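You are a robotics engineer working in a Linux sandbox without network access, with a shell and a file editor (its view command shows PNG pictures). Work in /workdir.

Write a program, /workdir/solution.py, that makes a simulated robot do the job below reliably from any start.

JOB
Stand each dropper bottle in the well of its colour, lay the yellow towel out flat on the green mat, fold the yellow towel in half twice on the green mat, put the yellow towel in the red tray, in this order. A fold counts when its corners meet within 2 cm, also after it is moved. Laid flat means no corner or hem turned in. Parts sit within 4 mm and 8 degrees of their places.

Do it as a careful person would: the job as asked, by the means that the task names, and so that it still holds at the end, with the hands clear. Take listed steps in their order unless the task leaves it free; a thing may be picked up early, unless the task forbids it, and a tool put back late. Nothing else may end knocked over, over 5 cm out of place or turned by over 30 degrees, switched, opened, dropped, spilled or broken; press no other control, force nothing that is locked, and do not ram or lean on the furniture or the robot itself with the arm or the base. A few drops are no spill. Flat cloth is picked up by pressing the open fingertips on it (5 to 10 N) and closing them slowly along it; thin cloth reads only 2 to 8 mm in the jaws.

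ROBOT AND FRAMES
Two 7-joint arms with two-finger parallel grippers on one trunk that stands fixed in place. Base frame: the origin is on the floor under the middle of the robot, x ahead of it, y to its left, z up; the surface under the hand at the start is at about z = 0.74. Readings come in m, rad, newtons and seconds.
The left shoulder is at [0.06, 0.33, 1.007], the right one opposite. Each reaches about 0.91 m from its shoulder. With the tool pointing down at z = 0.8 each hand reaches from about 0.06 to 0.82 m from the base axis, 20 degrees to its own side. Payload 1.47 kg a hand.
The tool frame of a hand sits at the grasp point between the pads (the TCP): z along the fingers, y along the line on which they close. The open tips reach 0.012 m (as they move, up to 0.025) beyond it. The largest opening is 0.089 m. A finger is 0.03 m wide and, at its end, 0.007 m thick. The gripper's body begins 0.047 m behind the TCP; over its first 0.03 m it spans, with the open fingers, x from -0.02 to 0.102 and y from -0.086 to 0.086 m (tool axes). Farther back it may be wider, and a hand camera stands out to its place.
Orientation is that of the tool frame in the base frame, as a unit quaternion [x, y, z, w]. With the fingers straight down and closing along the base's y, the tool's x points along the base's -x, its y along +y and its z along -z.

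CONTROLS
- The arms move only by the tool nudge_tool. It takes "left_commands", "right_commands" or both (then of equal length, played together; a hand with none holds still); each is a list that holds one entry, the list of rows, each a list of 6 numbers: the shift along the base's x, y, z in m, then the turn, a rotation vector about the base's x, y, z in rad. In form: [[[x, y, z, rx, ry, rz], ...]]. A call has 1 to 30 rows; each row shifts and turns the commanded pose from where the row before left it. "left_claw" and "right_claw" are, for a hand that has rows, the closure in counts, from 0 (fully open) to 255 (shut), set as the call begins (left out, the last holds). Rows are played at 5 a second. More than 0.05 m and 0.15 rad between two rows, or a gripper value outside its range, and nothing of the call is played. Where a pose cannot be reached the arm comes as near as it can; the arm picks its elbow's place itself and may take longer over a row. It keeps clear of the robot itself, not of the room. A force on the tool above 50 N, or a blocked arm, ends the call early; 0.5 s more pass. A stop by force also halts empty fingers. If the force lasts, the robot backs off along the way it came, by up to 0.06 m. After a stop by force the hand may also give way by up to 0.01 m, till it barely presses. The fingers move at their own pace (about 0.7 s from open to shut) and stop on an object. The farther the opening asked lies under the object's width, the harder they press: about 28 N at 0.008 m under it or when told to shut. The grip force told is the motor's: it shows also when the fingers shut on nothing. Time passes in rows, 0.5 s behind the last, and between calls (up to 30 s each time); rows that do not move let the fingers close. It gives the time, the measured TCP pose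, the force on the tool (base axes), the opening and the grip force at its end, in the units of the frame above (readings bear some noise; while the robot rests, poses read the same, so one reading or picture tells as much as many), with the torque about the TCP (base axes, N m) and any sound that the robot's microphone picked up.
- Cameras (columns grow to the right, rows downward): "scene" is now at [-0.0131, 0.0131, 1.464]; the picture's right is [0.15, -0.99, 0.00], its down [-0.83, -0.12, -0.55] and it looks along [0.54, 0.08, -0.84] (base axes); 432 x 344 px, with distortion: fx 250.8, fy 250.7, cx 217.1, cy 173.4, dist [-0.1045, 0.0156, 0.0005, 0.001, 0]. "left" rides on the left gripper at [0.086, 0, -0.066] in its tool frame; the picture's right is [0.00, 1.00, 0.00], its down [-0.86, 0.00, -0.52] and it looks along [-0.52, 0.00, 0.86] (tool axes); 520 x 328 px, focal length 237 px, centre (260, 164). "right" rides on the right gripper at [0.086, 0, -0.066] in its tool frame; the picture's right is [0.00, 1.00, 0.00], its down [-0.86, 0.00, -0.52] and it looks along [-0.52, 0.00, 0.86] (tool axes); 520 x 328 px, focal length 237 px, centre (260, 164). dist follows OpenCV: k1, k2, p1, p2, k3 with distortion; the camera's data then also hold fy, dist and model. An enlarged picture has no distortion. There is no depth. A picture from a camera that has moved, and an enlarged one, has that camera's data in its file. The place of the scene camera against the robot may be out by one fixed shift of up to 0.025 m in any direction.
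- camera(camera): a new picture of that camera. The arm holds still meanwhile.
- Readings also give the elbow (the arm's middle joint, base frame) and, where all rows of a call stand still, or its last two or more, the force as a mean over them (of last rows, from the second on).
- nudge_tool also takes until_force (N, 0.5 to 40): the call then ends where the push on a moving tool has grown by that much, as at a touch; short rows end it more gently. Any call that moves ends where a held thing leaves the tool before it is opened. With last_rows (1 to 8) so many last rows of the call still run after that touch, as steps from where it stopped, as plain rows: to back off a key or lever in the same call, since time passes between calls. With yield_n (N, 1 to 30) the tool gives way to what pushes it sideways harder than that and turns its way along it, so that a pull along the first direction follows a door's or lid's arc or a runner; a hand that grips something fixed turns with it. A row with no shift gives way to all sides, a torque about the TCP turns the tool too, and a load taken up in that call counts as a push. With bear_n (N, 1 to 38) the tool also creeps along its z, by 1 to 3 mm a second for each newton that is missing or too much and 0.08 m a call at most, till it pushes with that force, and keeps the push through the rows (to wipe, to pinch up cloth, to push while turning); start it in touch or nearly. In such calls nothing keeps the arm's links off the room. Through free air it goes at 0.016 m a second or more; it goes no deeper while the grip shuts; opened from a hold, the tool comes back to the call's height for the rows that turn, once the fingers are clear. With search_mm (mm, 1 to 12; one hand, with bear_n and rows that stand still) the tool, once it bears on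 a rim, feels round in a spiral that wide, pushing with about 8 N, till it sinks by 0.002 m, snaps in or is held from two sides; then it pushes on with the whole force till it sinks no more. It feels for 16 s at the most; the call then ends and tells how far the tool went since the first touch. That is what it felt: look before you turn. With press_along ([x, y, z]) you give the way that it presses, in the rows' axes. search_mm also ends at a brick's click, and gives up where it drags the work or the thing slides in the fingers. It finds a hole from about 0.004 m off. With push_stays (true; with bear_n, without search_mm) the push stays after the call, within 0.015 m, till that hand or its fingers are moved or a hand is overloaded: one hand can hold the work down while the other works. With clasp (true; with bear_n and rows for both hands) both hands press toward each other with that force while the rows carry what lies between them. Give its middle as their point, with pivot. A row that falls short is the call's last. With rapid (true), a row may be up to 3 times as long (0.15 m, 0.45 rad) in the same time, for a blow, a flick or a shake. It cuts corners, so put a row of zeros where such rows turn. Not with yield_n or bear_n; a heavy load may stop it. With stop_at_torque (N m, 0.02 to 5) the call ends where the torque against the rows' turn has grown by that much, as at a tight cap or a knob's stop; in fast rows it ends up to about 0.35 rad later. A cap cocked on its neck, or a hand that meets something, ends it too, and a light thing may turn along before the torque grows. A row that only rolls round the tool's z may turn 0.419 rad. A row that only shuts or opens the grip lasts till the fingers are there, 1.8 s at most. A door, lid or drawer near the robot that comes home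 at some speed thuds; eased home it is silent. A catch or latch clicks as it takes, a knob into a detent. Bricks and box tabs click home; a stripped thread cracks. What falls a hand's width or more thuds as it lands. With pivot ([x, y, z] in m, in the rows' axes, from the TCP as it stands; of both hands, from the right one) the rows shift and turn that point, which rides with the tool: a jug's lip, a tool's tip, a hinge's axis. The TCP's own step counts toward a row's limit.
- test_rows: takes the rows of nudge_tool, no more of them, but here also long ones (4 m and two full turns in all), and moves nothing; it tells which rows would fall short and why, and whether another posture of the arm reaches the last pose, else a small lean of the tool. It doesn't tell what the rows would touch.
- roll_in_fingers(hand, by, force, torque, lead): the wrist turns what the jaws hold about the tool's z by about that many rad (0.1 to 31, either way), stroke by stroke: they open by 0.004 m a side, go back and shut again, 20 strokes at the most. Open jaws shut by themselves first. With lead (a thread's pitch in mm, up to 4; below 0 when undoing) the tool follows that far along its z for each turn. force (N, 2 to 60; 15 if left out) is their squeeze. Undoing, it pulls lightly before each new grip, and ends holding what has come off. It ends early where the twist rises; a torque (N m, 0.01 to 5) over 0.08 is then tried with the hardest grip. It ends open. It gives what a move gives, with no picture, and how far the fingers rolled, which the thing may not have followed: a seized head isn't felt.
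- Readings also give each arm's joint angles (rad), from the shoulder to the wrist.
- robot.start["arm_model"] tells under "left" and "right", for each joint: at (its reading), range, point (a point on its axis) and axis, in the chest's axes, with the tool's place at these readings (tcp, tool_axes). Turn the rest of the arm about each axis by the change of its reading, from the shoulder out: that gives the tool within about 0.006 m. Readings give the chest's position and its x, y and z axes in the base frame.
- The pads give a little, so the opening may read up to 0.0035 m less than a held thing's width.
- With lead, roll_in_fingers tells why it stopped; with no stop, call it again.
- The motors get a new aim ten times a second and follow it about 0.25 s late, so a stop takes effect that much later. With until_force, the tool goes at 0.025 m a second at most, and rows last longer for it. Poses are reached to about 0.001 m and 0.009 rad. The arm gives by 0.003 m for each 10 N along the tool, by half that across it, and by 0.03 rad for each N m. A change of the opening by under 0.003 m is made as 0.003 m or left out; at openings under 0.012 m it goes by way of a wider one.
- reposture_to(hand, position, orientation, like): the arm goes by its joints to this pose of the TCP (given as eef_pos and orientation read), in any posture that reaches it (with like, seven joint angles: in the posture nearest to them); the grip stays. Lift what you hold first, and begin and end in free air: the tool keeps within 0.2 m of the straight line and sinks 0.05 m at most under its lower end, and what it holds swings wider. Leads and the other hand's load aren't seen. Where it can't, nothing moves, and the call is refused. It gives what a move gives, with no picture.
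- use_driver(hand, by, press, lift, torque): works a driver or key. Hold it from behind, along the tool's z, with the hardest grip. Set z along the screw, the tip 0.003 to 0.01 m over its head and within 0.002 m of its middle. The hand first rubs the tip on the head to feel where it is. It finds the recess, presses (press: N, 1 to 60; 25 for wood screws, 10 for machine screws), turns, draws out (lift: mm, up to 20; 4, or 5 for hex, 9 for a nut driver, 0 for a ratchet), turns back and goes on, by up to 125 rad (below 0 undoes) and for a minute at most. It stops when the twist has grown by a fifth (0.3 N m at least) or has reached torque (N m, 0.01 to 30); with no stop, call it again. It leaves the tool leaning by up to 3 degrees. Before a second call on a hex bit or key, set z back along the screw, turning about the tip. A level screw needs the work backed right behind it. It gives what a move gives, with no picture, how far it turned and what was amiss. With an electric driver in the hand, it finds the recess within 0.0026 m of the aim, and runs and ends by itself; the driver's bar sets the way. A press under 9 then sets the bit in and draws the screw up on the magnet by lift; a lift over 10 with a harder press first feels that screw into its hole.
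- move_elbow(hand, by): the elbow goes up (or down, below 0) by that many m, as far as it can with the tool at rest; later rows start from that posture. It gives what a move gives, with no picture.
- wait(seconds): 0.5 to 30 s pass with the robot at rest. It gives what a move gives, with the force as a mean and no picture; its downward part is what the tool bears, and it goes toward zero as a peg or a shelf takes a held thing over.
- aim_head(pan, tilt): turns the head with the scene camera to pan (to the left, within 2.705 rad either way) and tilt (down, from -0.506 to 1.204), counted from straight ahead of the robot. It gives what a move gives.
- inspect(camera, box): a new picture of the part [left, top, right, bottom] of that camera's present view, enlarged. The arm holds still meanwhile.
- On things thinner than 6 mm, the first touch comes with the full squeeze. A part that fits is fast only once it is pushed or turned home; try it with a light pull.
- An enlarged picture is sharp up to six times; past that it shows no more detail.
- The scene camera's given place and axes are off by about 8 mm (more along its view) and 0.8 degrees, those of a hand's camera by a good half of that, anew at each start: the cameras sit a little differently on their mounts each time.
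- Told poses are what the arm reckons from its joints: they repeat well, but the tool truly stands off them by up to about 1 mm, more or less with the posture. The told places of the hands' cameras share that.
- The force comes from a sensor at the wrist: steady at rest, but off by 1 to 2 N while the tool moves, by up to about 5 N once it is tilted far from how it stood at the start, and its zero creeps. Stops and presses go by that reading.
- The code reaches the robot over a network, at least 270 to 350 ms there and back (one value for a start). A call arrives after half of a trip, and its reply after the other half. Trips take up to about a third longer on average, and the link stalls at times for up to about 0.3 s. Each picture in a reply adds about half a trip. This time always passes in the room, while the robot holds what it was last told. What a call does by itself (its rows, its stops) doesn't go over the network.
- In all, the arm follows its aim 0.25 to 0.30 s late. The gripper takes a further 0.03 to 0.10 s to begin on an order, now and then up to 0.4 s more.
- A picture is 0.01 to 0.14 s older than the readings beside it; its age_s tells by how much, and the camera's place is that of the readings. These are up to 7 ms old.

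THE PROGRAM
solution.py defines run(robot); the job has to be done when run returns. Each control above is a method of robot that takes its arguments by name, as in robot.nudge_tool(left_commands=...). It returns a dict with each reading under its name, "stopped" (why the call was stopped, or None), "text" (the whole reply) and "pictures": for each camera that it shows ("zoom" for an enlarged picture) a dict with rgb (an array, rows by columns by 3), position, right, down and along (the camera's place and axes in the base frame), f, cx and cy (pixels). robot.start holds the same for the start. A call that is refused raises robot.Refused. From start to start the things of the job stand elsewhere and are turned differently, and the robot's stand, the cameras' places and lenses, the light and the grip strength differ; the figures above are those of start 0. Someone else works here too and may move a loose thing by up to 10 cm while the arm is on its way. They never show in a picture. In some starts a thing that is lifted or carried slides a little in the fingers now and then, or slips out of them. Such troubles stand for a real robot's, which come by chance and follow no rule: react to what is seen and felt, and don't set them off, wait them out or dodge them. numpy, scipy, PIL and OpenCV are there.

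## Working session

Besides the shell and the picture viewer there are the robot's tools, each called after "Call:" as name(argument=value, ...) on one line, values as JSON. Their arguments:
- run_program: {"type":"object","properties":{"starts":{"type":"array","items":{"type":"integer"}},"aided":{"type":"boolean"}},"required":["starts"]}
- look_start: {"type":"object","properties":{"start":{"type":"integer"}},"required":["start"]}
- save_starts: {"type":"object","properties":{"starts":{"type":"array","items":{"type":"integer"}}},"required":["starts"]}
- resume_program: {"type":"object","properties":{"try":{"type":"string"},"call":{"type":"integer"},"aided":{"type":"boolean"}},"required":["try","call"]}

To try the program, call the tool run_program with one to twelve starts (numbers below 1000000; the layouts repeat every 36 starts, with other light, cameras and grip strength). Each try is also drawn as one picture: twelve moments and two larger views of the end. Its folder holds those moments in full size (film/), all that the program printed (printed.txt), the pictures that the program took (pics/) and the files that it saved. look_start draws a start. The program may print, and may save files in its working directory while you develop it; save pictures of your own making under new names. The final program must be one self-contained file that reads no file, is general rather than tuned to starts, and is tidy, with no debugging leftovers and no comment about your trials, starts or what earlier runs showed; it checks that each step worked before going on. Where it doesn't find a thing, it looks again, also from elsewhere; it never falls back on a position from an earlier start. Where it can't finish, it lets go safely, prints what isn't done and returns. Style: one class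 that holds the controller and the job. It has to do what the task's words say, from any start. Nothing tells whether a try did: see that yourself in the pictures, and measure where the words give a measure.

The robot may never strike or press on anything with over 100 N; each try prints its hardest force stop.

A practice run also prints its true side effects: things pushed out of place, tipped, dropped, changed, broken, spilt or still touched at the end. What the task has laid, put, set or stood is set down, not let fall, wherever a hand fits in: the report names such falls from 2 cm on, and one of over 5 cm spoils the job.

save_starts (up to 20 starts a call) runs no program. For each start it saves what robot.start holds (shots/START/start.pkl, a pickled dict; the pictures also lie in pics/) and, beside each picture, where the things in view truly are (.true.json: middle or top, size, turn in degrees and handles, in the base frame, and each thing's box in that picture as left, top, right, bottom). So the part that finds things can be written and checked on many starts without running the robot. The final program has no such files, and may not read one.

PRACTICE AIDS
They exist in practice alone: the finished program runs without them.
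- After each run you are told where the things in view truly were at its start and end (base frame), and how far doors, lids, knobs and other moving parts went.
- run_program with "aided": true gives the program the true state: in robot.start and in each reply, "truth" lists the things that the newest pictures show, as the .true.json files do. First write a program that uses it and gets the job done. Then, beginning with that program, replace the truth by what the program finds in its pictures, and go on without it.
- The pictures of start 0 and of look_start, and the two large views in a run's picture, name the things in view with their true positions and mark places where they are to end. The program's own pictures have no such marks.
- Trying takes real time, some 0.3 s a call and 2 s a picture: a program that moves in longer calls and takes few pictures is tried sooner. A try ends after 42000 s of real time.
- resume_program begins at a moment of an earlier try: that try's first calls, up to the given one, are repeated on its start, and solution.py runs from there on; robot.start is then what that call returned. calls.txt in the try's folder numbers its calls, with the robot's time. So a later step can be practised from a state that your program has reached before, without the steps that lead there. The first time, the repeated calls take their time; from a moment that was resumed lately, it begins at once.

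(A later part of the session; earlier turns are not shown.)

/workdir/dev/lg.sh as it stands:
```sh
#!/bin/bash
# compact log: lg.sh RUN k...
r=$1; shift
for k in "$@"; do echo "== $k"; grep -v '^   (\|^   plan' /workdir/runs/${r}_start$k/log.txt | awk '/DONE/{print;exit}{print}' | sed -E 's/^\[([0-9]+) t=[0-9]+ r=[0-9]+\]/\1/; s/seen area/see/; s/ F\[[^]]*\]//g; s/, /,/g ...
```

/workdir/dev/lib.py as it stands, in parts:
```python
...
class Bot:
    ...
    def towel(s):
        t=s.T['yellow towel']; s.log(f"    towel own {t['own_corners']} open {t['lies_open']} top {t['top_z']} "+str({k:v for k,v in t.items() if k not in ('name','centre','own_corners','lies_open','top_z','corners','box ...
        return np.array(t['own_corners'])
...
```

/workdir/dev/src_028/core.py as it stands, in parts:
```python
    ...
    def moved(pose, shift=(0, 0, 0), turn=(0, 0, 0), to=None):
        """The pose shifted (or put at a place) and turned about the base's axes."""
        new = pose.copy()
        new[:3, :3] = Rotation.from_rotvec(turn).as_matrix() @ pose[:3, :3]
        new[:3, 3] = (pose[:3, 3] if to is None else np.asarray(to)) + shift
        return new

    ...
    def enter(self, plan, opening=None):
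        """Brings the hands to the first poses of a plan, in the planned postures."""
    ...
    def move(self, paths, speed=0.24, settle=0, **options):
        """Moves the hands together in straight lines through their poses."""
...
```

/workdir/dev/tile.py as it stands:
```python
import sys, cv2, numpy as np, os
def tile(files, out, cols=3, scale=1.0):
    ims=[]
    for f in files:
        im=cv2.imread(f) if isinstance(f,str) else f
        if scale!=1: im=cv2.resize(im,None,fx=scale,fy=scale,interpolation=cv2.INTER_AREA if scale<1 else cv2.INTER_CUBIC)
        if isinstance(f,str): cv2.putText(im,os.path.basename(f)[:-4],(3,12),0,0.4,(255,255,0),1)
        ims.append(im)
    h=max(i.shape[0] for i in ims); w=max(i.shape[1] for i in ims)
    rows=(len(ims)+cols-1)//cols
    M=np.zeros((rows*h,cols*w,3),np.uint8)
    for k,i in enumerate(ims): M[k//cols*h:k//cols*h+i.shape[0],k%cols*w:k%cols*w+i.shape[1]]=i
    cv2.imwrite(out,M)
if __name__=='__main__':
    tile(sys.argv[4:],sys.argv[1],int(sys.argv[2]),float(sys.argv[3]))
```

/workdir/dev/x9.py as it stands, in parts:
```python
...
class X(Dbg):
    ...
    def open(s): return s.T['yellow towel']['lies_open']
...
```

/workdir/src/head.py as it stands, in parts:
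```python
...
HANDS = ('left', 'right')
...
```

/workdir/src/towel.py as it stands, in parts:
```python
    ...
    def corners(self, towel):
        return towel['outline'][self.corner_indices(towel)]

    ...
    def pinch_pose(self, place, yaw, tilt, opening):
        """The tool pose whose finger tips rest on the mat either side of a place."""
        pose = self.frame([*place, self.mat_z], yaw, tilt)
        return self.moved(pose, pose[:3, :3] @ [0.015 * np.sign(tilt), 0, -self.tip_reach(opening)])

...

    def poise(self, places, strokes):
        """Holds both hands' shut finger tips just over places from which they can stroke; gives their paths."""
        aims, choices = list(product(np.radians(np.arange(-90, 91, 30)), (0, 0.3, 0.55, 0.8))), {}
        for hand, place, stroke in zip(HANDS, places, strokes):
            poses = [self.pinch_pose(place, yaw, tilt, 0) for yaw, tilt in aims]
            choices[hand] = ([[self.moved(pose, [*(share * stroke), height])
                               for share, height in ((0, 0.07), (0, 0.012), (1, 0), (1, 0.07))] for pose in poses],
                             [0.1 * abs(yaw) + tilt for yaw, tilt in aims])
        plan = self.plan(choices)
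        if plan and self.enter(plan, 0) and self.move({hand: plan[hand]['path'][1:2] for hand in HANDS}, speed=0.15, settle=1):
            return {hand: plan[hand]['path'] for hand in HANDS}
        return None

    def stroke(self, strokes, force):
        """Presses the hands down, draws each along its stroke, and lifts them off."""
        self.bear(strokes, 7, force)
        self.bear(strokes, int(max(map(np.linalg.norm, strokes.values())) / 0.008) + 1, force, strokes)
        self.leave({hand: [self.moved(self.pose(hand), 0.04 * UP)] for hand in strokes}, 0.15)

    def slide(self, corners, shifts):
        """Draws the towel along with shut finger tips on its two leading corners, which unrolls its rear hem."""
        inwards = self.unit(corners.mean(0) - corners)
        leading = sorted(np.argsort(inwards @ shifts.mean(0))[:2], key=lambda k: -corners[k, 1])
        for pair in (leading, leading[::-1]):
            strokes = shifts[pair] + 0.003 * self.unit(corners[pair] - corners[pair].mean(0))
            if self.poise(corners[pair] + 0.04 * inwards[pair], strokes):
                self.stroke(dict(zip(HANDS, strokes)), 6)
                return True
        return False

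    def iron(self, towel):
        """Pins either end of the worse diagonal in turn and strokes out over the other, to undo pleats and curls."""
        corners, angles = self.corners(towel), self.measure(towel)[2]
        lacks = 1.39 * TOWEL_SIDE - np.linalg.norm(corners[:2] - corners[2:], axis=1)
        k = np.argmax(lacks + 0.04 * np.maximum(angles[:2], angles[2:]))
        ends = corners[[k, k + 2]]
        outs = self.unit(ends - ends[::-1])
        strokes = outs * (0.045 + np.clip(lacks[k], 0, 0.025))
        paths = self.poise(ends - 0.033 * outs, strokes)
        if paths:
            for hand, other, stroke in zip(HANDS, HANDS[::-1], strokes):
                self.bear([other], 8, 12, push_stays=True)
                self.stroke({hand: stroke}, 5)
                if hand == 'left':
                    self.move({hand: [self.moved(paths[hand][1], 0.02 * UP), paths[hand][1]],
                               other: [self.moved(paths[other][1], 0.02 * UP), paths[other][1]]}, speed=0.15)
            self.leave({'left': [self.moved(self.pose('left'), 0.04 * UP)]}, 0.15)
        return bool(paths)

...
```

```bash
cd /workdir; cat src/bottles.py
```

```text
    # ------------------------------------------- seeing the stand and bottles

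    def wells(self, stand=None, yaw=None):
        """The middles of the rings round the wells."""
        stand, yaw = (self.stand, self.stand_yaw) if stand is None else (stand, yaw)
        return Rotation.from_rotvec(yaw * UP).apply(WELLS) + stand

    def ring_map(self, picture, points):
        """How well a plain ring is centred on each point of a level raster of 1 mm, and its colour."""
        tones = self.sample(picture, points, 'tones')
        radii = np.hypot(*np.mgrid[-22:23, -22:23])

        def mean(image, inner, outer):
            band = np.float32((radii >= inner) & (radii <= outer))
            return cv2.filter2D(np.nan_to_num(image), -1, band / band.sum())

        ring = mean(tones, 14.5, 18)
        blotchy = np.sqrt(np.maximum((mean(tones ** 2, 14.5, 18) - ring ** 2).sum(-1), 0))
        contrast = np.minimum(*(np.linalg.norm(ring - mean(tones, *band), axis=-1) for band in ((9, 12), (20, 22))))
        return np.maximum(contrast - blotchy, 0) / (contrast + 0.05), ring

    def spot_stand(self, pictures, least):
        """Finds the stand roughly by its pattern of rings, of which so many must show at least."""
        centre, maps = self.mat + [0.1, 0.25], np.zeros((len(WELLS), 300, 300), np.float32)
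        for picture, height in product(pictures, set(WELLS[:, 2])):
            rings, tones = self.ring_map(picture, self.grid(centre, 0.2995, 0.001, self.table_z + height))
            for well in np.flatnonzero(WELLS[:, 2] == height):
                unlike = 0 if self.well_colours is None else np.linalg.norm(tones - self.tones(self.well_colours[well]), axis=-1)
                maps[well] += cv2.dilate(rings / (1 + (unlike / 0.3) ** 4), np.ones((3, 3)))[::2, ::2]
        best, found = least * len(pictures), None
        for yaw in np.radians(np.arange(-180, 180, 2)):
            shifts = np.round(self.wells(np.zeros(3), yaw)[:, :2] / 0.002).astype(int)
            total = sum(np.roll(rings, -shift, (0, 1)) for rings, shift in zip(maps, shifts))
            if total.max() > best:
                best, cell = total.max(), np.array(np.unravel_index(total.argmax(), total.shape))
                found = np.array([*(centre - 0.2995 + 0.002 * cell), self.table_z]), yaw
        if found:
            self.stand, self.stand_yaw = found
        return bool(found)

    def ring_fit(self, picture, centres, gap):
        """For sets of ring middles, the contrast across the rings' outer edges."""
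        radial = np.c_[self.towards(np.arange(32) * np.pi / 16).T, np.zeros(32)]
        inner, outer = (self.sample(picture, centres[..., None, :] + (RING_RADIUS + by) * radial, 'tones')
                        for by in (-gap, gap))
        return np.nan_to_num(np.sqrt(np.linalg.norm(inner - outer, axis=-1))).mean((-1, -2))

    def fit_stand(self, pictures):
        """Makes the stand's rough place exact."""
        def misfit(values, gap):
            centres = self.wells([*values[:2], self.table_z], 10 * values[2])
            return -sum(self.ring_fit(picture, centres, gap) for picture in pictures)

        values = np.r_[self.stand[:2], self.stand_yaw / 10]
        for gap in (0.003, 0.0015, 0.0007):
            simplex = values + np.r_[np.zeros((1, 3)), gap * np.eye(3)]
            values = minimize(misfit, values, (gap,), 'Nelder-Mead', options=dict(initial_simplex=simplex, xatol=2e-5)).x
        self.stand, self.stand_yaw = np.array([*values[:2], self.table_z]), 10 * values[2]

    def ring_colours(self, pictures):
        """The colours that the pictures show on the rings; NaN where they show none."""
        bands = self.wells()[:, None] + 0.0163 * np.c_[self.towards(np.arange(32) * np.pi / 16).T, np.zeros(32)]
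        colours = np.hstack([self.sample(picture, bands) for picture in pictures])
        return np.ma.median(np.ma.masked_invalid(colours), 1).filled(np.nan)

    def at_stand(self, points, margin):
        return (self.beyond(points, self.stand, self.stand_yaw, STAND_HALF) < margin).all(-1)

    def on_bottles(self, picture, feet, axes, spots, out=0.0):
        """Spots (height, radius, angle) on bottles with these feet and axes, moved outwards by out."""
        axes = np.broadcast_to(axes, feet.shape)[:, None]
        sight = self.eye(picture)[:3, 3] - feet[:, None]
        front = self.unit(sight - (sight * axes).sum(-1, keepdims=True) * axes)
        heights, radii, angles = np.reshape(spots, (-1, 3)).T[..., None]
        radial = np.cos(angles) * front + np.sin(angles) * np.cross(axes, front)
        return feet[:, None] + (heights - 0.7 * out * (heights == 0)) * axes + (radii + out) * radial

    def bottle_fit(self, picture, feet, axes=UP):
        """How well a shape of one colour stands out at each of the feet, and its colour."""
        core = [(0.04, 0.0125, 0), (0.047, 0.012, 0), (0.057, 0.0086, 0)]
        colours = np.median(self.sample(picture, self.on_bottles(picture, feet, axes, core), 'tones'), 1)
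        within, without = (
            np.linalg.norm(self.sample(picture, self.on_bottles(picture, feet, axes, BOTTLE_OUTLINE, out), 'tones')
                           - colours[:, None], axis=-1) for out in (-0.0045, 0.003))
        parts = np.nan_to_num((without - within) / (without + within + 0.15)).reshape(len(feet), 4, -1).mean(2)
        return (parts.mean(1) + parts.min(1)) / 2, colours

    def edge_fit(self, picture, feet, axes, spots, gap=0.0005):
        """The contrast across the outline of a bottle at each of the feet."""
        inner, outer = (self.sample(picture, self.on_bottles(picture, feet, axes, spots, out), 'tones')
                        for out in (-gap, gap))
        return np.nan_to_num(np.sqrt(np.linalg.norm(inner - outer, axis=-1))).mean(1)

    def mismatch(self, colour):
        """How unlike a bottle's colour is to that of each well; its flanks get other light than a ring."""
        gains = np.linspace(0.65, 1.25, 13)[:, None]
        tones = self.tones(gains[..., None] * [1, 0.97, 0.88] * (self.well_colours - 11))
        return (np.linalg.norm(tones - colour, axis=-1) + 0.2 * np.abs(gains - 0.9)).min(0)

    def ground(self, places):
        return np.where(self.on_mat(places), self.mat_z, self.table_z)

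    def bottles_at(self, places, axis):
        """The feet of bottles that stand (axis up) or lie with their middles over places."""
        feet = places - BOTTLE_HEIGHT / 2 * axis
        feet[..., 2] = self.ground(places) + BOTTLE_RADIUS * (1 - axis[2])
        return feet

    def level_axes(self, angles):
        return np.c_[self.towards(np.asarray(angles)).T, np.zeros(len(angles))]

    def spot_bottles(self, pictures, lying):
        """Foot, axis, fit and colour of whatever looks like a bottle in the two clearest views."""
        axes = self.level_axes(np.arange(24) * np.pi / 12) if lying else [UP]
        places = self.grid(self.mat + [0.05, 0.17], [0.33, 0.3], 0.004 if lying else 0.003, self.table_z)
        for picture in pictures:
            if ('fits', lying) not in picture:
                fits = [self.bottle_fit(picture, self.bottles_at(rows, axis), axis)[0]
                        for axis in axes for rows in np.array_split(places.reshape(-1, 3), 12)]
                picture['fits', lying] = ndimage.maximum_filter(np.concatenate(fits).reshape(-1, *places.shape[:2]), (1, 2, 2))
        fits = np.sort([picture['fits', lying] for picture in pictures], 0)[-2:].sum(0)
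        fits[:, self.at_stand(places, 0.008) | (places[..., 1] > self.wall_y - 0.015) | (places[..., 0] < self.front_x + 0.008)] = 0
        for place, as_lying in self.refuted:
            fits[:, np.linalg.norm((places - place)[..., :2], axis=-1) < 0.012 * (as_lying == lying)] = 0
        found = []
        while len(found) < 22 and fits.max() > 0.3:
            index, *cell = np.unravel_index(fits.argmax(), fits.shape)
            place, axis = places[tuple(cell)], axes[index]
            fits[:, np.linalg.norm(places - place, axis=-1) < 0.023] = 0
            feet = self.bottles_at(self.grid(place, 0.004, 0.001, 0).reshape(-1, 3), axis)
            fit, colours = map(np.array, zip(*(self.bottle_fit(picture, feet, axis) for picture in pictures)))
            best = np.sort(fit, 0)[-2:].sum(0).argmax()
            clearest = np.argsort(-fit[:, best])[:2]
            found.append((feet[best], axis, fit[clearest, best].mean(), np.nan_to_num(colours[clearest, best]).mean(0)))
        return found

    def match_bottles(self, found, wells):
        """Notes for each of the wells where its bottle stands or lies; True if all are found beyond doubt."""
        costs = np.reshape([self.mismatch(colour)[wells] - fit for *_, fit, colour in found], (-1, len(wells)))
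        pairs = linear_sum_assignment(np.minimum(costs, 0.0))
        matched = {wells[k]: found[i] for i, k in zip(*pairs) if costs[i, k] < 0.0}
        self.feet = {well: foot for well, (foot, axis, *_) in matched.items() if axis[2]}
        self.fallen = {well: (foot, axis) for well, (foot, axis, *_) in matched.items() if not axis[2]}
        return (costs[pairs] < -0.13).sum() == len(wells)

    def unlike_rings(self, pictures):
        """For each ring, how far its colour in the pictures is from that of its well."""
        return np.linalg.norm(self.tones(self.ring_colours(pictures)) - self.tones(self.well_colours), axis=1)

    def check_stand(self):
        """Looks closely at the stand, and reads its wells' colours the first time; False if it is not there."""
        pictures = []
        for yaws, tilts in (((0, 0.4), (SIGHT, 0.55, 0.8)), ((1.0, 0.6, 1.4), (0.7, 0.9, 0.5))):
            if self.look_at('left', self.stand + 0.04 * UP, 0.25, yaws, tilts):
                pictures.append(self.enlarge('left', self.stand + 1.6 * (self.wells() - self.stand)))
        if not pictures or (self.well_colours is None and not self.spot_stand(pictures, 4.5)):
            return False
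        self.fit_stand(pictures)
        if self.well_colours is None:
            self.well_colours = self.ring_colours(pictures)
        return np.median(self.unlike_rings(pictures)) < 0.25

    def survey_stand(self):
        """Finds the stand, also where it has been moved."""
        if self.stand is not None and self.check_stand():
            return True
        return any(self.look_at('left', [*(self.mat + offset), self.table_z], 0.34, (0, 0.4), (SIGHT, 0.55, 0.8))
                   and self.spot_stand([self.shoot('left')], 1.5) and self.check_stand()
                   for offset in ((0.1, 0.25), (-0.1, 0.25), (0.25, 0.15), (0.0, 0.0)))

    def survey_bottles(self, wells, fallen_too):
        """Looks for the bottles of these wells, from more and more places while some are missing."""
        side, near, over = ((1.4, 1.1, 0.8), (0.8, 0.6, 1.0)), ((0.3, 0.0, 0.7), (0.8, 0.6, 1.0)), ((0, 0.4), (-0.1, 0.1, SIGHT))
        views = [((-0.06, 0.3), 0.36, side), ((-0.08, 0.28), 0.33, near), ((0.08, 0.37), 0.3, near),
                 ((-0.14, 0.3), 0.3, over), ((0.06, 0.38), 0.32, side), ((-0.18, 0.3), 0.3, side),
                 ((0.0, 0.05), 0.36, near), ((0.0, 0.05), 0.36, side), ((0.25, 0.25), 0.34, near), ((0.22, 0.3), 0.34, side)]
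        pictures, self.feet, self.fallen = [], {}, {}
        for offset, distance, aims in views:
            if self.look_at('left', [*(self.mat + offset), self.table_z + 0.03], distance, *aims):
                pictures.append(self.shoot('left'))
                if len(pictures) > 2:
                    found = self.spot_bottles(pictures, False) + (self.spot_bottles(pictures, True) if fallen_too else [])
                    if self.match_bottles(found, wells):
                        return

    # ---------------------------------------------------- handling the bottles

    def seats(self):
        return self.wells() - WELL_DEPTH * UP

    def cap_pose(self, foot, yaw, tilt, above=0.0):
        """The tool pose that holds the cap of a bottle standing at foot, or so far above it."""
        pose = self.frame(foot + (CAP_FOOT + above) * UP, yaw, tilt)
        return self.moved(pose, -self.tip_reach(0.017) * pose[:3, 2])

    def finger_room(self, pose, well):
        """How far the open fingers stay from the stand and from all bottles but that of a well."""
        spots = [(x, side * (CAP_OPENING / 2 + thick), z) for side in (-1, 1) for x in (-0.015, 0, 0.015)
                 for thick, z in ((0, 0.025), (0.007, 0.025), (0.014, 0.013), (0.014, 0.0), (0.018, -0.02))]
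        points = np.array(spots) @ pose[:3, :3].T + pose[:3, 3]
        others = [foot for k, foot in self.feet.items() if k != well] + [self.seats()[k] for k in self.racked]
        room = 0.05
        for offsets in (points - foot for foot in others):
            radii = np.interp(offsets[:, 2], [0.046, 0.052, 0.064, 0.067, 0.079, 0.09], [0.0125, 0.009, 0.009, 0.004, 0.003, -0.05])
            room = min(room, (np.linalg.norm(offsets[:, :2], axis=1) - radii).min())
        over = points[self.at_stand(points, 0.003)]
        for point in over:
            nearest = self.wells()[np.linalg.norm(self.wells()[:, :2] - point[:2], axis=1).argmin()]
            room = min(room, point[2] - nearest[2])
        return room

    def headroom(self, well):
        """The height over the table that clears all bottles up to the row of a well."""
        return self.seats()[self.racked + [well], 2].max() - self.table_z + BOTTLE_HEIGHT + 0.015

    def bottle_plan(self, well):
        """Plans to lift a bottle by its cap and to lower it into its well."""
        foot, seat, height = self.feet[well], self.seats()[well], self.headroom(well)

        def easiest(place, tilt, yaws, count):
            costs = [self.squeeze(self.finger_room(self.cap_pose(place, yaw, tilt), well), 0.0015, 0.005)
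                     + 0.15 * abs(yaw) for yaw in yaws]
            return sorted(zip(costs, yaws))[:count]

        for tilts, spacing, count in (((0.0, 0.25, 0.5), 30, 7), ((-0.45, -0.2, 0.12, 0.38, 0.6), 20, 18)):
            paths, costs = [], []
            for tilt in tilts:
                for (pick_cost, pick), (drop_cost, drop) in product(
                        easiest(foot, tilt, np.radians(np.arange(-180, 180, spacing)), count),
                        easiest(seat, tilt, np.radians([0, 40, -40, 80, -80]), count // 3)):
                    paths.append([self.cap_pose(foot, pick, tilt, height - 0.04), self.cap_pose(foot, pick, tilt),
                                  self.cap_pose(foot, pick, tilt, height),
                                  self.cap_pose(seat, drop, tilt, height - seat[2] + self.table_z),
                                  self.cap_pose(seat, drop, tilt)])
                    costs.append(pick_cost + drop_cost + 1.5 * abs(tilt))
            plan = self.plan({'left': (paths, costs)})
            if plan:
                return plan
        return None

    def is_bottle(self, well, fit, colour):
        """Whether a shape is good enough for a bottle, and its colour that of this well rather than another's."""
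        unlike = self.mismatch(colour)
        return fit > 0.15 and unlike[well] < min(0.42, np.delete(unlike, self.racked).min(initial=1) + 0.1)

    def aim_at_bottle(self, well):
        """The exact foot of a bottle below the hand; None if it is no longer there."""
        foot = self.feet[well]
        picture = self.enlarge('left', foot + np.array(list(product((-0.036, 0.036), (-0.036, 0.036), (0, 0.08)))))
        feet = self.bottles_at(self.grid(foot, 0.018, 0.001, 0).reshape(-1, 3), UP)
        fit, colours = self.bottle_fit(picture, feet)
        if not self.is_bottle(well, fit.max(), colours[fit.argmax()]):
            return None
        spots = np.r_[BOTTLE_TOP, BOTTLE_FLANKS]
        foot = feet[np.argmax(fit + 2 * self.edge_fit(picture, feet, UP, spots, 0.001))]
        feet = self.grid(foot, 0.002, 0.0001, foot[2]).reshape(-1, 3)
        return feet[self.edge_fit(picture, feet, UP, spots, 0.0004).argmax()]

    def holds_bottle(self):
        return self.width('left') > 0.012 and self.held is not None and self.state['left_grip_force'] > 5

    def held_foot(self):
        return self.pose('left')[:3, :3] @ self.held + self.pose('left')[:3, 3]

    def aim_at_well(self, well, reach):
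        """Corrects the stand's place from a picture of a well, and gives the picture; None if the stand has moved."""
        ring = self.wells()[well]
        picture = self.enlarge('left', np.array(list(product((-0.05, 0.05), (-0.05, 0.05), (0,)))) + [[ring], [self.held_foot()]])
        shifts = self.grid([0, 0], reach, reach / 20, 0).reshape(-1, 1, 3)
        near = np.linalg.norm(self.wells() - ring, axis=1) < 0.06
        fit = self.ring_fit(picture, self.wells()[near] + shifts, reach / 8) + self.ring_fit(picture, ring + shifts, reach / 8)
        shift, unlike = shifts[fit.argmax(), 0], np.sort(self.unlike_rings([picture])[near])[0]
        if fit.max() < 1.4 * np.median(fit) or np.linalg.norm(shift) > 0.003 or not unlike < 0.45:
            return None
        self.stand = self.stand + shift
        return picture

    def sink(self, depth, speed):
        """Lowers the left hand gently; True if what it holds touches on the way."""
        self.shift(['left'], -depth * UP, speed=speed, until_force=3)
        return bool(self.state['stopped'])

    def insert(self, well):
        """Lowers the held bottle to the floor of its well, feeling round for it if it meets the rim."""
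        self.shift(['left'], self.wells()[well] + 0.008 * UP - self.held_foot(), speed=0.15, settle=1)
        picture = self.aim_at_well(well, 0.004)
        if picture is None:
            return False
        across = self.pose('left')[:3, 1]
        ahead, offsets = np.cross(across, UP), np.linspace(-0.0025, 0.0025, 26)
        self.held[1] += offsets[self.edge_fit(picture, self.held_foot() + offsets[:, None] * across, UP, BOTTLE_FLANKS).argmax()]
        ring = self.wells()[well]
        for probe in PROBES:
            x, y = self.bias + probe
            over = self.moved(self.pose('left'), ring + x * ahead + y * across - self.held_foot())
            self.move({'left': [self.moved(over, 0.008 * UP)]}, speed=0.05)
            if not self.sink(0.014, 0.012) and not self.sink(WELL_DEPTH - 0.009, 0.025):
                self.sink(0.012, 0.008)
            if not self.holds_bottle():
                return False
            if self.held_foot()[2] < ring[2] - 0.5 * WELL_DEPTH:
                self.bias = np.clip(self.bias + 0.6 * probe, -0.002, 0.002)
                return True
            self.shift(['left'], (ring[2] + 0.008 - self.held_foot()[2]) * UP, speed=0.05)
        return False

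    def release_bottle(self, well):
        """Opens the fingers and lifts them clear of all bottles."""
        self.stay(['left'], opening=min(self.width('left') + 0.015, JAW_SPAN))
        self.held = None
        rise = max(self.table_z + self.headroom(well) + 0.039 - self.pose('left')[2, 3], 0.03)
        self.leave({'left': [self.moved(self.pose('left'), rise * UP)]})

    def free_spots(self):
        """Places on the mat where a bottle can be set down."""
        others = [*self.feet.values(), *(foot + 0.04 * axis for foot, axis in self.fallen.values())]
        spots = [np.array([*(self.mat + [x, y]), self.mat_z]) for y in (0.06, -0.02) for x in (-0.09, 0.0, 0.09)]
        return [spot for spot in spots if all(np.linalg.norm(other - spot) > 0.08 for other in others)] or spots

    def set_bottle_down(self, well):
        """Stands the held bottle on a free spot of the mat, to take it anew."""
        self.shift(['left'], (self.table_z + self.headroom(well) - self.held_foot()[2]) * UP, speed=0.1)
        pose, foot = self.pose('left'), self.held_foot()
        for spot in sorted(self.free_spots(), key=lambda spot: abs(spot[0] - 0.55)):
            path = [self.moved(pose, spot - foot + height * UP) for height in (foot[2] - spot[2], 0.015)]
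            if self.follow('left', self.joints('left')[None], np.array([[pose, *path]]))[1][0] < 0.002:
                self.move({'left': path}, speed=0.15)
                break
        self.sink(self.held_foot()[2] - self.table_z + 0.01, 0.012)
        self.release_bottle(well)

    def rack_bottle(self, well, plan):
        """Takes a bottle to its well; False if that fails on the way."""
        if not self.enter(plan, CAP_OPENING):
            return False
        path, foot = plan['left']['path'], self.aim_at_bottle(well)
        if foot is not None:
            grip, lifted = (self.moved(pose, foot - self.feet[well]) for pose in path[1:3])
            if self.move({'left': [self.moved(grip, 0.03 * UP), grip]}, speed=0.1, settle=1):
                self.stay(['left'], opening=0.01)
                self.held = (foot - self.pose('left')[:3, 3]) @ self.pose('left')[:3, :3] * [1, 0, 1]
        if not self.holds_bottle():
            self.refuted.append((self.feet[well], False))
            return False
        del self.feet[well]
        if (self.move({'left': [lifted, path[3]]}, speed=0.2, settle=1) and self.holds_bottle()
                and self.aim_at_well(well, 0.006) and self.insert(well)):
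            self.racked.append(well)
            self.release_bottle(well)
            return True
        if self.holds_bottle():
            self.set_bottle_down(well)
        return False

    def aim_at_fallen(self, well):
        """The exact foot and axis of a lying bottle, seen from above; None if it is not there."""
        foot, axis = self.fallen[well]
        middle = foot + BOTTLE_HEIGHT / 2 * axis
        if not self.look_at('left', middle, 0.26, (0, 0.6, 1.2), (SIGHT, 0.55, 0.1, 0.8)):
            return None
        picture = self.enlarge('left', middle + np.array(list(product((-0.065, 0.065), (-0.065, 0.065), (0,)))))
        for reach, turns in ((0.02, np.arange(48) * np.pi / 24), (0.004, np.linspace(-0.12, 0.12, 13))):
            places = self.grid(middle, reach, reach / 10, 0).reshape(-1, 3)
            fits = []
            for turned in self.level_axes(self.heading(axis) + turns):
                feet = self.bottles_at(places, turned)
                fit, colours = self.bottle_fit(picture, feet, turned)
                score = fit + self.edge_fit(picture, feet, turned, BOTTLE_PROFILE, reach / 20 + 0.0005)
                k = score.argmax()
                fits.append((score[k], fit[k], colours[k], places[k], feet[k], turned))
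            _, fit, colour, middle, foot, axis = max(fits, key=lambda entry: entry[0])
        return (foot, axis) if self.is_bottle(well, fit, colour) else None

    def side_grip(self, foot, axis, turn, tilt):
        """The pose and opening for a lying bottle, taken by its flanks or (turned across) by its ends."""
        by_ends = abs(np.sin(turn)) > 0.5
        along, width, opening = (BOTTLE_HEIGHT / 2, BOTTLE_HEIGHT, JAW_SPAN) if by_ends else (0.026, 2 * BOTTLE_RADIUS, 0.042)
        tips = self.frame(foot + along * axis + (0.002 + 0.015 * abs(np.sin(tilt)) - BOTTLE_RADIUS) * UP,
                          self.heading(-axis) + turn, tilt)
        rim = np.array(list(product((-0.015, 0.015), (-opening / 2 - 0.007, opening / 2 + 0.007), (0,), (1,)))) @ tips.T
        return None if self.at_stand(rim, -0.001).any() else self.moved(tips, -self.tip_reach(width) * tips[:3, 2]), opening

    def fallen_plan(self, foot, axis):
        """Plans to stand a lying bottle on the mat, or else to lay it there for a better grip."""
        slanted = [(0.0, 0.9), (np.pi, -0.6)]
        by_flanks, by_ends = (list(product((turn, turn + np.pi), (0, 0.25, -0.25, 0.5, -0.5))) for turn in (0, np.pi / 2))
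        for grips in (slanted, by_flanks, by_ends):
            options, costs, upright = [], [], grips is slanted
            yaws = np.radians(np.arange(-180, 180, 45) if upright else (180, 135, -135))
            for (turn, tilt), spot, yaw in product(grips, self.free_spots()[:3], yaws):
                grip, opening = self.side_grip(foot, axis, turn, tilt)
                if grip is not None:
                    swing = (Rotation.from_rotvec((yaw - self.heading(axis)) * UP)
                             * Rotation.from_rotvec(upright * np.pi / 2 * np.cross(axis, UP)))
                    new_axis = UP if upright else self.level_axes([yaw])[0]
                    rest = self.bottles_at(spot, new_axis)
                    down = self.moved(grip, turn=swing.as_rotvec(), to=rest + swing.apply(grip[:3, 3] - foot))
                    options.append(([self.moved(grip, 0.13 * UP), grip, self.moved(grip, 0.14 * UP),
                                     self.moved(down, 0.14 * UP), down], opening, rest, new_axis))
                    costs.append(abs(tilt) + 0.3 * np.cos(yaw) + 3 * abs(spot[0] - 0.55))
            plan = options and self.plan({'left': ([option[0] for option in options], costs)})
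            if plan:
                return plan, *options[plan['left']['index']]
        return None

    def right_bottle(self, well):
        """Takes a fallen bottle to the mat; False if that fails."""
        found, (foot, axis) = self.aim_at_fallen(well), self.fallen.pop(well)
        self.boxes['stand'] = (self.stand, self.stand_yaw, STAND_HALF, STAND_HEIGHT)
        planned = found and self.fallen_plan(*found)
        del self.boxes['stand']
        if not planned:
            self.refuted.append((foot + BOTTLE_HEIGHT / 2 * axis, True))
            return False
        plan, path, opening, rest, axis = planned
        if not (self.enter(plan, opening) and self.move({'left': [self.moved(path[1], 0.035 * UP)]}, speed=0.1)):
            return False
        self.sink(0.035, 0.02)
        self.stay(['left'], opening=opening - 0.025)
        self.held = (found[0] - path[1][:3, 3]) @ path[1][:3, :3]
        arrived = self.holds_bottle() and self.move({'left': [*path[2:4], self.moved(path[4], 0.012 * UP)]}, speed=0.15, settle=1)
        if self.holds_bottle():
            self.sink(self.pose('left')[2, 3] - path[4][2, 3] + 0.008, 0.012)
        self.release_bottle(well)
        if arrived and axis[2]:
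            self.feet[well] = rest
        elif arrived:
            self.fallen[well] = rest, axis
        return arrived

    def next_bottle(self):
        """Racks a standing bottle or else takes up a fallen one; False if none is left or it fails."""
        for well in sorted(self.feet):
            plan = self.bottle_plan(well)
            if plan:
                return self.rack_bottle(well, plan)
        return bool(self.fallen) and self.right_bottle(min(self.fallen))

    def filled_wells(self):
        """The wells in which a bottle of their colour is seen to stand."""
        pictures = []
        for yaws in ((0.0, 0.3), (1.0, 0.7, 1.3)):
            if self.look_at('left', self.stand + 0.08 * UP, 0.26, yaws, (0.45, SIGHT, 0.6, 0.8)):
                pictures.append(self.enlarge('left', self.stand + 1.7 * (self.wells() - self.stand) + [[0 * UP], [0.06 * UP]]))
        filled = set()
        for well, seat in enumerate(self.seats()):
            feet = self.grid(seat, 0.004, 0.0005, seat[2]).reshape(-1, 3)
            for picture in pictures:
                fit = self.edge_fit(picture, feet, UP, BOTTLE_TOP)
                colour = self.bottle_fit(picture, feet[[fit.argmax()]])[1][0]
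                if fit.max() > 1.3 * np.median(fit) and self.mismatch(colour)[well] < 0.45:
                    filled.add(well)
                    break
        return filled

    def rack_bottles(self):
        """Stands all bottles in their wells, looking anew whenever something fails."""
        wells = set(range(len(WELLS)))
        for attempt in range(14):
            if not self.survey_stand():
                return False
            wanted = sorted(wells - set(self.racked) or wells - self.filled_wells())
            if not wanted:
                return True
            self.survey_bottles(wanted, attempt > 0)
            if not self.feet and not self.fallen:
                if wells == self.filled_wells() | set(self.racked):
                    return True
                self.refuted = []
            for _ in range(3 * len(wanted)):
                if not self.next_bottle():
                    break
            self.held = None
            self.rise(['left'])
        return False
```

```bash
cd /workdir; cat dev/off.py dev/fake.py dev/tx.py dev/tt.py; cat dev/tb.py
```

```text
"offline helpers"
import sys,pickle,types,numpy as np,cv2,glob,json,os
sys.path.insert(0,'/workdir/dev')
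from tile import tile
def module():
    parts=[p for p in ('head','core','vision','survey','bottles','towel','fold','tail') if os.path.exists(f'/workdir/src/{p}.py')]
    m=types.ModuleType('sol'); exec(compile(''.join(open(f'/workdir/src/{p}.py').read() for p in parts),'sol','exec'),m.__dict__); return m
M=module()
def job(k=3):
    r=types.SimpleNamespace(start=pickle.load(open(f'/workdir/shots/{k}/start.pkl','rb')),Refused=Exception)
    r.camera=lambda camera: dict(r.start)
    return M.Job(r)
def things(k):
    T={}
    for cam in ('scene','left','right'):
        for t in json.load(open(f'/workdir/shots/{k}/pics/000_{cam}.true.json'))['things']: T.setdefault(t['name'],{}).update(t)
    return T
def load(run,pat='*'):
    D=[pickle.load(open(f,'rb'))|{'file':f} for f in sorted(glob.glob(f'/workdir/runs/{run}/d*_{pat}.pkl'))]
    for d in D:
        for v in d.values():
            if isinstance(v,dict) and 'rgb' in v: v['tones']=M.Job.tones(v['rgb'])
    return D
def bgr(p): return np.ascontiguousarray(p['rgb'][...,::-1])
def show(ims,cols=3,scale=1.0): tile(ims,'/workdir/dev/v.png',cols,scale)
def draw(j,t,corners=None,c=None,half=0.22,marks=(),text=''):
    c=j.mat if c is None else c
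    pts=j.grid(c,half,0.001,j.mat_z+0.002); im=np.nan_to_num(j.sample(t['picture'],pts))[::-1,::-1,::-1].astype(np.uint8).copy(); n=im.shape[0]
    P=lambda p: (int(round(n-1-(p[1]-pts[0,0,1])*1000)),int(round(n-1-(p[0]-pts[0,0,0])*1000)))
    for p in t['outline'][::6]: cv2.circle(im,P(p),0,(255,0,255),-1)
    for x in j.tips(t):
        cv2.line(im,P(x['place']-0.004*j.towards(x['inward'])),P(x['place']-0.012*j.towards(x['inward'])),(255,255,255),1); cv2.putText(im,'%d'%min(9,x['rating']*10),P(x['place']-0.022*j.towards(x['inward'])+[-.004,.004]),0,0.4,(255,255,255),1)
    for i,p in enumerate(corners if corners is not None else []): cv2.circle(im,P(p),3,(0,0,255),1); cv2.putText(im,'abcd'[i],P(np.array(p[:2])+[0,-.005]),0,0.4,(0,0,255),1)
    for p in marks: cv2.circle(im,P(p),9,(255,128,0),1)
    cv2.putText(im,text,(3,14),0,0.45,(255,255,255),1)
    return im
def pics(run,cam='*'):
    out={}
    for f in sorted(glob.glob(f'/workdir/runs/{run}/pics/*_{cam}.png')):
        p=json.load(open(f[:-3]+'json')); p['rgb']=cv2.imread(f)[...,::-1].copy(); told=np.eye(4)
        told[:3,:3]=M.Rotation.from_matrix(np.column_stack([p[k] for k in ('right','down','along')])).as_matrix(); told[:3,3]=p['position']
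        n,c=os.path.basename(f)[:-4].split('_')[:2]; out[int(n),c]=dict(p,told=told,camera=c,tones=M.Job.tones(p['rgb']))
    return out
NAMES='white black brown pink purple blue teal green yellow orange red'.split()
np.set_printoptions(precision=4,suppress=True,linewidth=170)
from off import *
import time
def fake(mx,my,k=3):
    j=job(k); j.mat=np.array([mx,my]); j.mat_size=np.array([.36,.36]); j.mat_yaw=0.; j.wall_y=my+0.475; j.state=dict(j.state)
    j.boxes={}
    for h,p,sw in (('left',[0.33,0.3,1.08],0.7),('right',[0.33,-0.4,1.08],0.0)):
        put(j,h,j.frame(p),sw)
    return j
def put(j,h,pose,sw):
    seed=np.array([-1.4*np.sign(sw),-0.6,1.4*np.sign(sw),1.9,0,1.3,0])
    q,m=j.inverse(h,seed[None],pose[None],sw,rounds=30); setq(j,h,q[0])
def setq(j,h,q):
    T=j.forward(h,q[None])[2][0]
    j.state[h+'_joint angles']=list(q); j.state[h+'_eef_pos']=list(T[:3,3]); j.state[h+'_orientation']=list(M.Rotation.from_matrix(T[:3,:3]).as_quat())
from off import *
import time
run=sys.argv[1]
for k in sys.argv[2:]:
    D=load(f'{run}_start{k}','towel'); j=job(int(k)%36); last=None; have=False
    for d in D:
        j.mat,j.mat_size,j.mat_yaw,j.mat_z,j.wall_y=d['geo']; j.mount=d['mount']; t=d['towel']; t['picture']['tones']=j.tones(t['picture']['rgb']); t.setdefault('height',j.mat_z+0.002)
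        C=np.array(d['truth']['yellow towel']['own_corners'])
        if last is not None and np.abs(C-last).max()<0.001: continue
        last=C
        if t['area']>0.084: j.note_pattern(t); have=True; continue
        sd=j.measure(t)[0]; G=np.sort(np.linalg.norm(C[:,None]-C,axis=2)[np.triu_indices(4,1)])
        if not have or G[1]>0.04: continue
        t0=time.time(); F=j.top_corners(t); out=[]
        for like,p,inw in F:
            if like>0.45:
                ex=t['outline'][(t['outline']@j.towards(inw+np.pi+np.radians([-25,0,25]))).argmax(0)]; P=np.r_[ex,[p]]
                near=C[np.linalg.norm(C[:,:2]-p,axis=1)<0.05]
                out.append(f"like {like:.2f} err {np.linalg.norm(C[:,:2]-p,axis=1).min()*1000:.0f} est {np.linalg.norm(P[:,None]-P,axis=2).max()*1000:.0f} true {np.linalg.norm(near[:,None]-near,axis=2).max(initial=0)*1000:.0f}")
        print(k,d['n'],np.round([f[0] for f in F],2),' | '.join(out),f'{time.time()-t0:.1f}s')
"folded views: python3 tt.py run k k .."
from off import *
ims=[]
for k in sys.argv[2:]:
    D=load(f'{sys.argv[1]}_start{k}'); j=job(int(k)%36); seen=False
    for i,d in enumerate(D):
        if 'towel' not in d: continue
        T=d['truth'].get('yellow towel',{}); C=np.array(T['own_corners']); g=np.linalg.norm(C[:,None]-C,axis=2).max()
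        if g>0.05 or (seen is not False and np.abs(C-seen).max()<0.001): continue
        seen=C
        j.mat,j.mat_size,j.mat_yaw,j.mat_z,j.wall_y=d['geo']; j.mount=d['mount']; t=d['towel']
        c=t['middle']; h=0.115; n=460
        pts=j.grid(c,h,0.0005,j.mat_z+0.008); im=np.nan_to_num(j.sample(t['picture'],pts))[::-1,::-1,::-1].astype(np.uint8)[:n,:n].copy()
        P=lambda p: (int(round(n-1-(p[1]-pts[0,0,1])*2000)),int(round(n-1-(p[0]-pts[0,0,0])*2000)))
        for r,q in enumerate(np.argsort(-C[:,2])): cv2.circle(im,P(C[q]),2,[(0,0,255),(255,0,255),(255,255,0),(255,0,0)][r],-1)
        cv2.putText(im,f"{k} n{d['n']} gap {g*1000:.0f} z{np.round(np.sort(-C[:,2])*-1000-742).astype(int).tolist()}",(3,14),0,0.5,(255,255,255),1); ims.append(im)
        if sum(1 for x in ims)>40: break
    ims=ims
show(ims[:int(os.environ.get('N',16))],4,1)
if os.environ.get('G'):
    G=[cv2.resize(bgr(d['pic']),(460,290)) for d in load(os.environ['G'],'grip')][:4]
    show(ims[:8]+[np.vstack([g,np.zeros((170,460,3),np.uint8)]) for g in G],4,1)
from cal import *
import time
for k in (5,18,23):
    j,D=cal(k); T=D[-1]['truth']; j.wall_y=j.mat[1]+.475
    S=[d['pic'] for d in D if 'stand' in d['file']]; B=[d['pic'] for d in D if 'bottles' in d['file']]
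    t=time.time(); ok=j.find_stand(S[:2]); print(k,ok,j.stand,j.stand_yaw,T['bottle stand']['centre'],round(time.time()-t,1))
    t=time.time(); F=j.spot_bottles(S[:1]+B[:2],j.mat+[0.05,0.28],[0.3,0.2]); print(round(time.time()-t,1))
    N={n.split()[0]:np.array(v['centre']) for n,v in T.items() if 'dropper' in n}
    names='white black brown pink purple blue teal green yellow orange red'.split()
    for f,fit,c in F[:14]:
        n=min(N,key=lambda n:np.linalg.norm(N[n][:2]-f[:2])); d=j.mismatch(c); o=np.argsort(d)
        print(f'  {n:7s} err {(f[:2]-N[n][:2])*1000} fit {fit:.2f} -> {names[o[0]]} {d[o[0]]:.2f} {names[o[1]]} {d[o[1]]:.2f}')
    m=j.match_bottles(F,list(range(11))); print({names[w]:round(1000*np.linalg.norm(f[:2]-N[names[w]][:2]),1) for w,f in m.items()})
    for p in (D[-1]['pic'],D[-1]['zoom']):
        f=np.array([*N['red' if k!=23 else 'pink'][:2],j.table_z]); feet=j.grid(f,0.004,0.0002,j.table_z).reshape(-1,3)
        fit=j.edge_fit(p,feet,M.UP,M.BOTTLE_OUTLINE); c=j.bottle_fit(p,feet)[0]; print('   close',fit.max().round(2),(feet[fit.argmax()]-f)[:2]*1000,c.max().round(2),(feet[c.argmax()]-f)[:2]*1000)
```

```bash
cd /workdir; python3 - <<'EOF'
import re
p='src/towel.py'; s=open(p).read()
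old=s[s.index("    def poise(self, places, strokes):"):s.index("    def stroke(self, strokes, force):")]
new='''    def poise(self, hands, places, strokes, hover=0.012):
        """Holds shut finger tips just over places from which they can stroke; gives the hands' paths."""
        aims, choices = list(product(np.radians(np.arange(-90, 91, 30)), (0, 0.3, 0.55, 0.8))), {}
        for hand, place, stroke in zip(hands, places, strokes):
            poses = [self.pinch_pose(place, yaw, tilt, 0) for yaw, tilt in aims]
            choices[hand] = ([[self.moved(pose, [*(share * stroke), height])
                               for share, height in ((0, 0.07), (0, hover), (1, 0), (1, 0.07))] for pose in poses],
                             [0.1 * abs(yaw) + tilt for yaw, tilt in aims])
        plan = self.plan(choices)
        if plan and self.enter(plan, 0) and self.move({hand: plan[hand]['path'][1:2] for hand in hands}, 0.15, 1):
            return {hand: plan[hand]['path'] for hand in hands}
        return None

'''
s=s.replace(old,new)
s=s.replace("if self.poise(corners[pair] + 0.04 * inwards[pair], strokes):","if self.poise(HANDS, corners[pair] + 0.04 * inwards[pair], strokes):")
s=s.replace("paths = self.poise(ends - 0.033 * outs, strokes)","paths = self.poise(HANDS, ends - 0.033 * outs, strokes)")
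open(p,'w').write(s)
EOF
W=170 dev/lg.sh 028 13 | head -70
```

```text
== 13
28 survey True [0.661,0.075] 0.473 -0.228
35 stand True ([0.12,0.274],(-0.001))
56 found 10+0/11 {'blue': 1,'teal': 2,'white': 2,'red': 2,'yellow': 3,'pink': 3,'orange': 2,'purple': 2,'green': 6,'black': 22}{}
59 aim white err [0.8,-0.7] moved [1.6,-2.7] tilt 0.00
65   well shift [0.4,-0.2]  foot-true [0.0,-1.2,-0.7] tilt 0 w 0.0168
69   touch after 3.0/12
73 aim black NONE tilt 0.60
73 FAILED black (([0.567,0.49 ,0.778]),0) | l [0.546,0.499,0.874] w0.0319
78 stand True ([0.12,0.274],(-0.001))
99 found 8+0/10 {'blue': 0,'teal': 2,'red': 3,'yellow': 3,'pink': 3,'orange': 4,'purple': 1,'green': 6}{}
102 aim pink err [1.0,0.2] moved [-0.2,-2.8] tilt 0.25
107 DROPPED
107 FAILED pink (([0.607,0.394,0.753]),90) | l [0.532,0.376,0.858] w0.0101
113 stand True ([0.12,0.274],(-0.001))
137 found 9+1/10 {'blue': 4,'teal': 2,'red': 2,'yellow': 3,'orange': 5,'brown': 166,'purple': 2,'green': 7,'black': 2}{'pink': ([0.849,0.213,0.752],(([0.607,0.394,0.753])
140 aim black err [1.1,-0.4] moved [0.9,-2.4] tilt 0.50
143 FAILED black (([0.599,0.537,0.751]),90) | l [0.565,0.476,0.915] w0.0101
148 stand True ([0.12,0.274],(-0.001))
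169 found 7+1/10 {'blue': 1,'teal': 1,'yellow': 2,'red': 2,'orange': 3,'purple': 2,'green': 7}{'pink': ([0.849,0.212,0.752],(([0.607,0.394,0.753]),90))}
172 aim purple err [0.7,-0.7] moved [-0.5,-1.7] tilt 0.25
178   well shift [0.0,0.0]  foot-true [0.5,-0.7,0.1] tilt 0 w 0.0168
182   touch after 3.3/12
186 aim blue err [0.6,-0.6] moved [0.4,-1.6] tilt 0.25
192   well shift [-0.2,0.2]  foot-true [0.7,-0.7,-0.3] tilt 1 w 0.0168
196   touch after 3.5/12
200 aim teal err [1.1,-0.3] moved [0.9,-1.3] tilt 0.25
206   well shift [0.0,-0.2]  foot-true [1.0,-1.1,-0.4] tilt 1 w 0.0168
210   touch after 3.2/12
214 aim green err [1.7,0.1] moved [-1.5,-5.9] tilt 0.50
220   well shift [-0.2,-0.4]  foot-true [1.8,-0.4,-0.1] tilt 1 w 0.0168
222   touch after 11.7/14
225   touch after 9.2/14
228   touch after 9.1/14
231   touch after 10.4/14
234   touch after 9.1/14
237   touch after 9.6/14
242   touch after 3.4/12
246 aim yellow err [1.7,-0.3] moved [0.5,-1.3] tilt 0.50
251 DROPPED
251 FAILED yellow (([0.606,0.346,0.778]),0) | l [0.612,0.372,0.855] w0.0095
256 stand True ([0.12,0.275],(-0.001))
275 found 3+2/6 {'yellow': 2,'red': 2,'orange': 3}{'pink': ([0.603,0.396,0.752],(([0.606,0.396,0.753]),90)),'black': ([0.598,0.529,0.752],(([0.599,0.538,0.751]),90))}
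278 aim yellow err [1.7,-0.3] moved [0.5,0.7] tilt 0.50
284   well shift [0.0,-0.2]  foot-true [0.7,-1.1,-1.3] tilt 1 w 0.0168
286   touch after 10.4/14
289   touch after 12.2/14
292   touch after 9.8/14
295   touch after 10.8/14
300   touch after 3.3/12
304 aim orange err [1.8,-0.5] moved [-1.4,0.5] tilt 0.50
310   well shift [-0.2,0.0]  foot-true [1.4,-0.8,-0.7] tilt 1 w 0.0168
314   touch after 3.0/12
318 aim red err [0.8,-0.9] moved [-1.4,0.1] tilt 0.50
324   well shift [0.0,0.0]  foot-true [1.8,-0.6,-0.4] tilt 0 w 0.0168
328   touch after 2.8/12
332 aim fallen black err [2.0,-1.0,1.2] axis -0 
332 righted black False standing False
337 stand True ([0.12,0.275],(-0.001))
356 found 0+1/3 {}{'pink': ([0.605,0.395,0.752],(([0.606,0.396,0.753]),90))}
359 aim fallen pink err [0.8,-0.2,-0.8] axis 26 
365   touch after 11.9/19
367 righted pink True standing False
369 aim fallen pink err [0.6,-0.0,-0.8] axis 135 
375   touch after 12.0/20
377 righted pink True standing True
380 aim pink err [-0.0,-0.5] moved [0.8,-0.5] tilt 0.25
386   well shift [-0.2,0.0]  foot-true [1.4,-1.1,-0.3] tilt 1 w 0.0168
390   touch after 3.3/12
397 stand True ([0.12,0.274],(-0.001))
```

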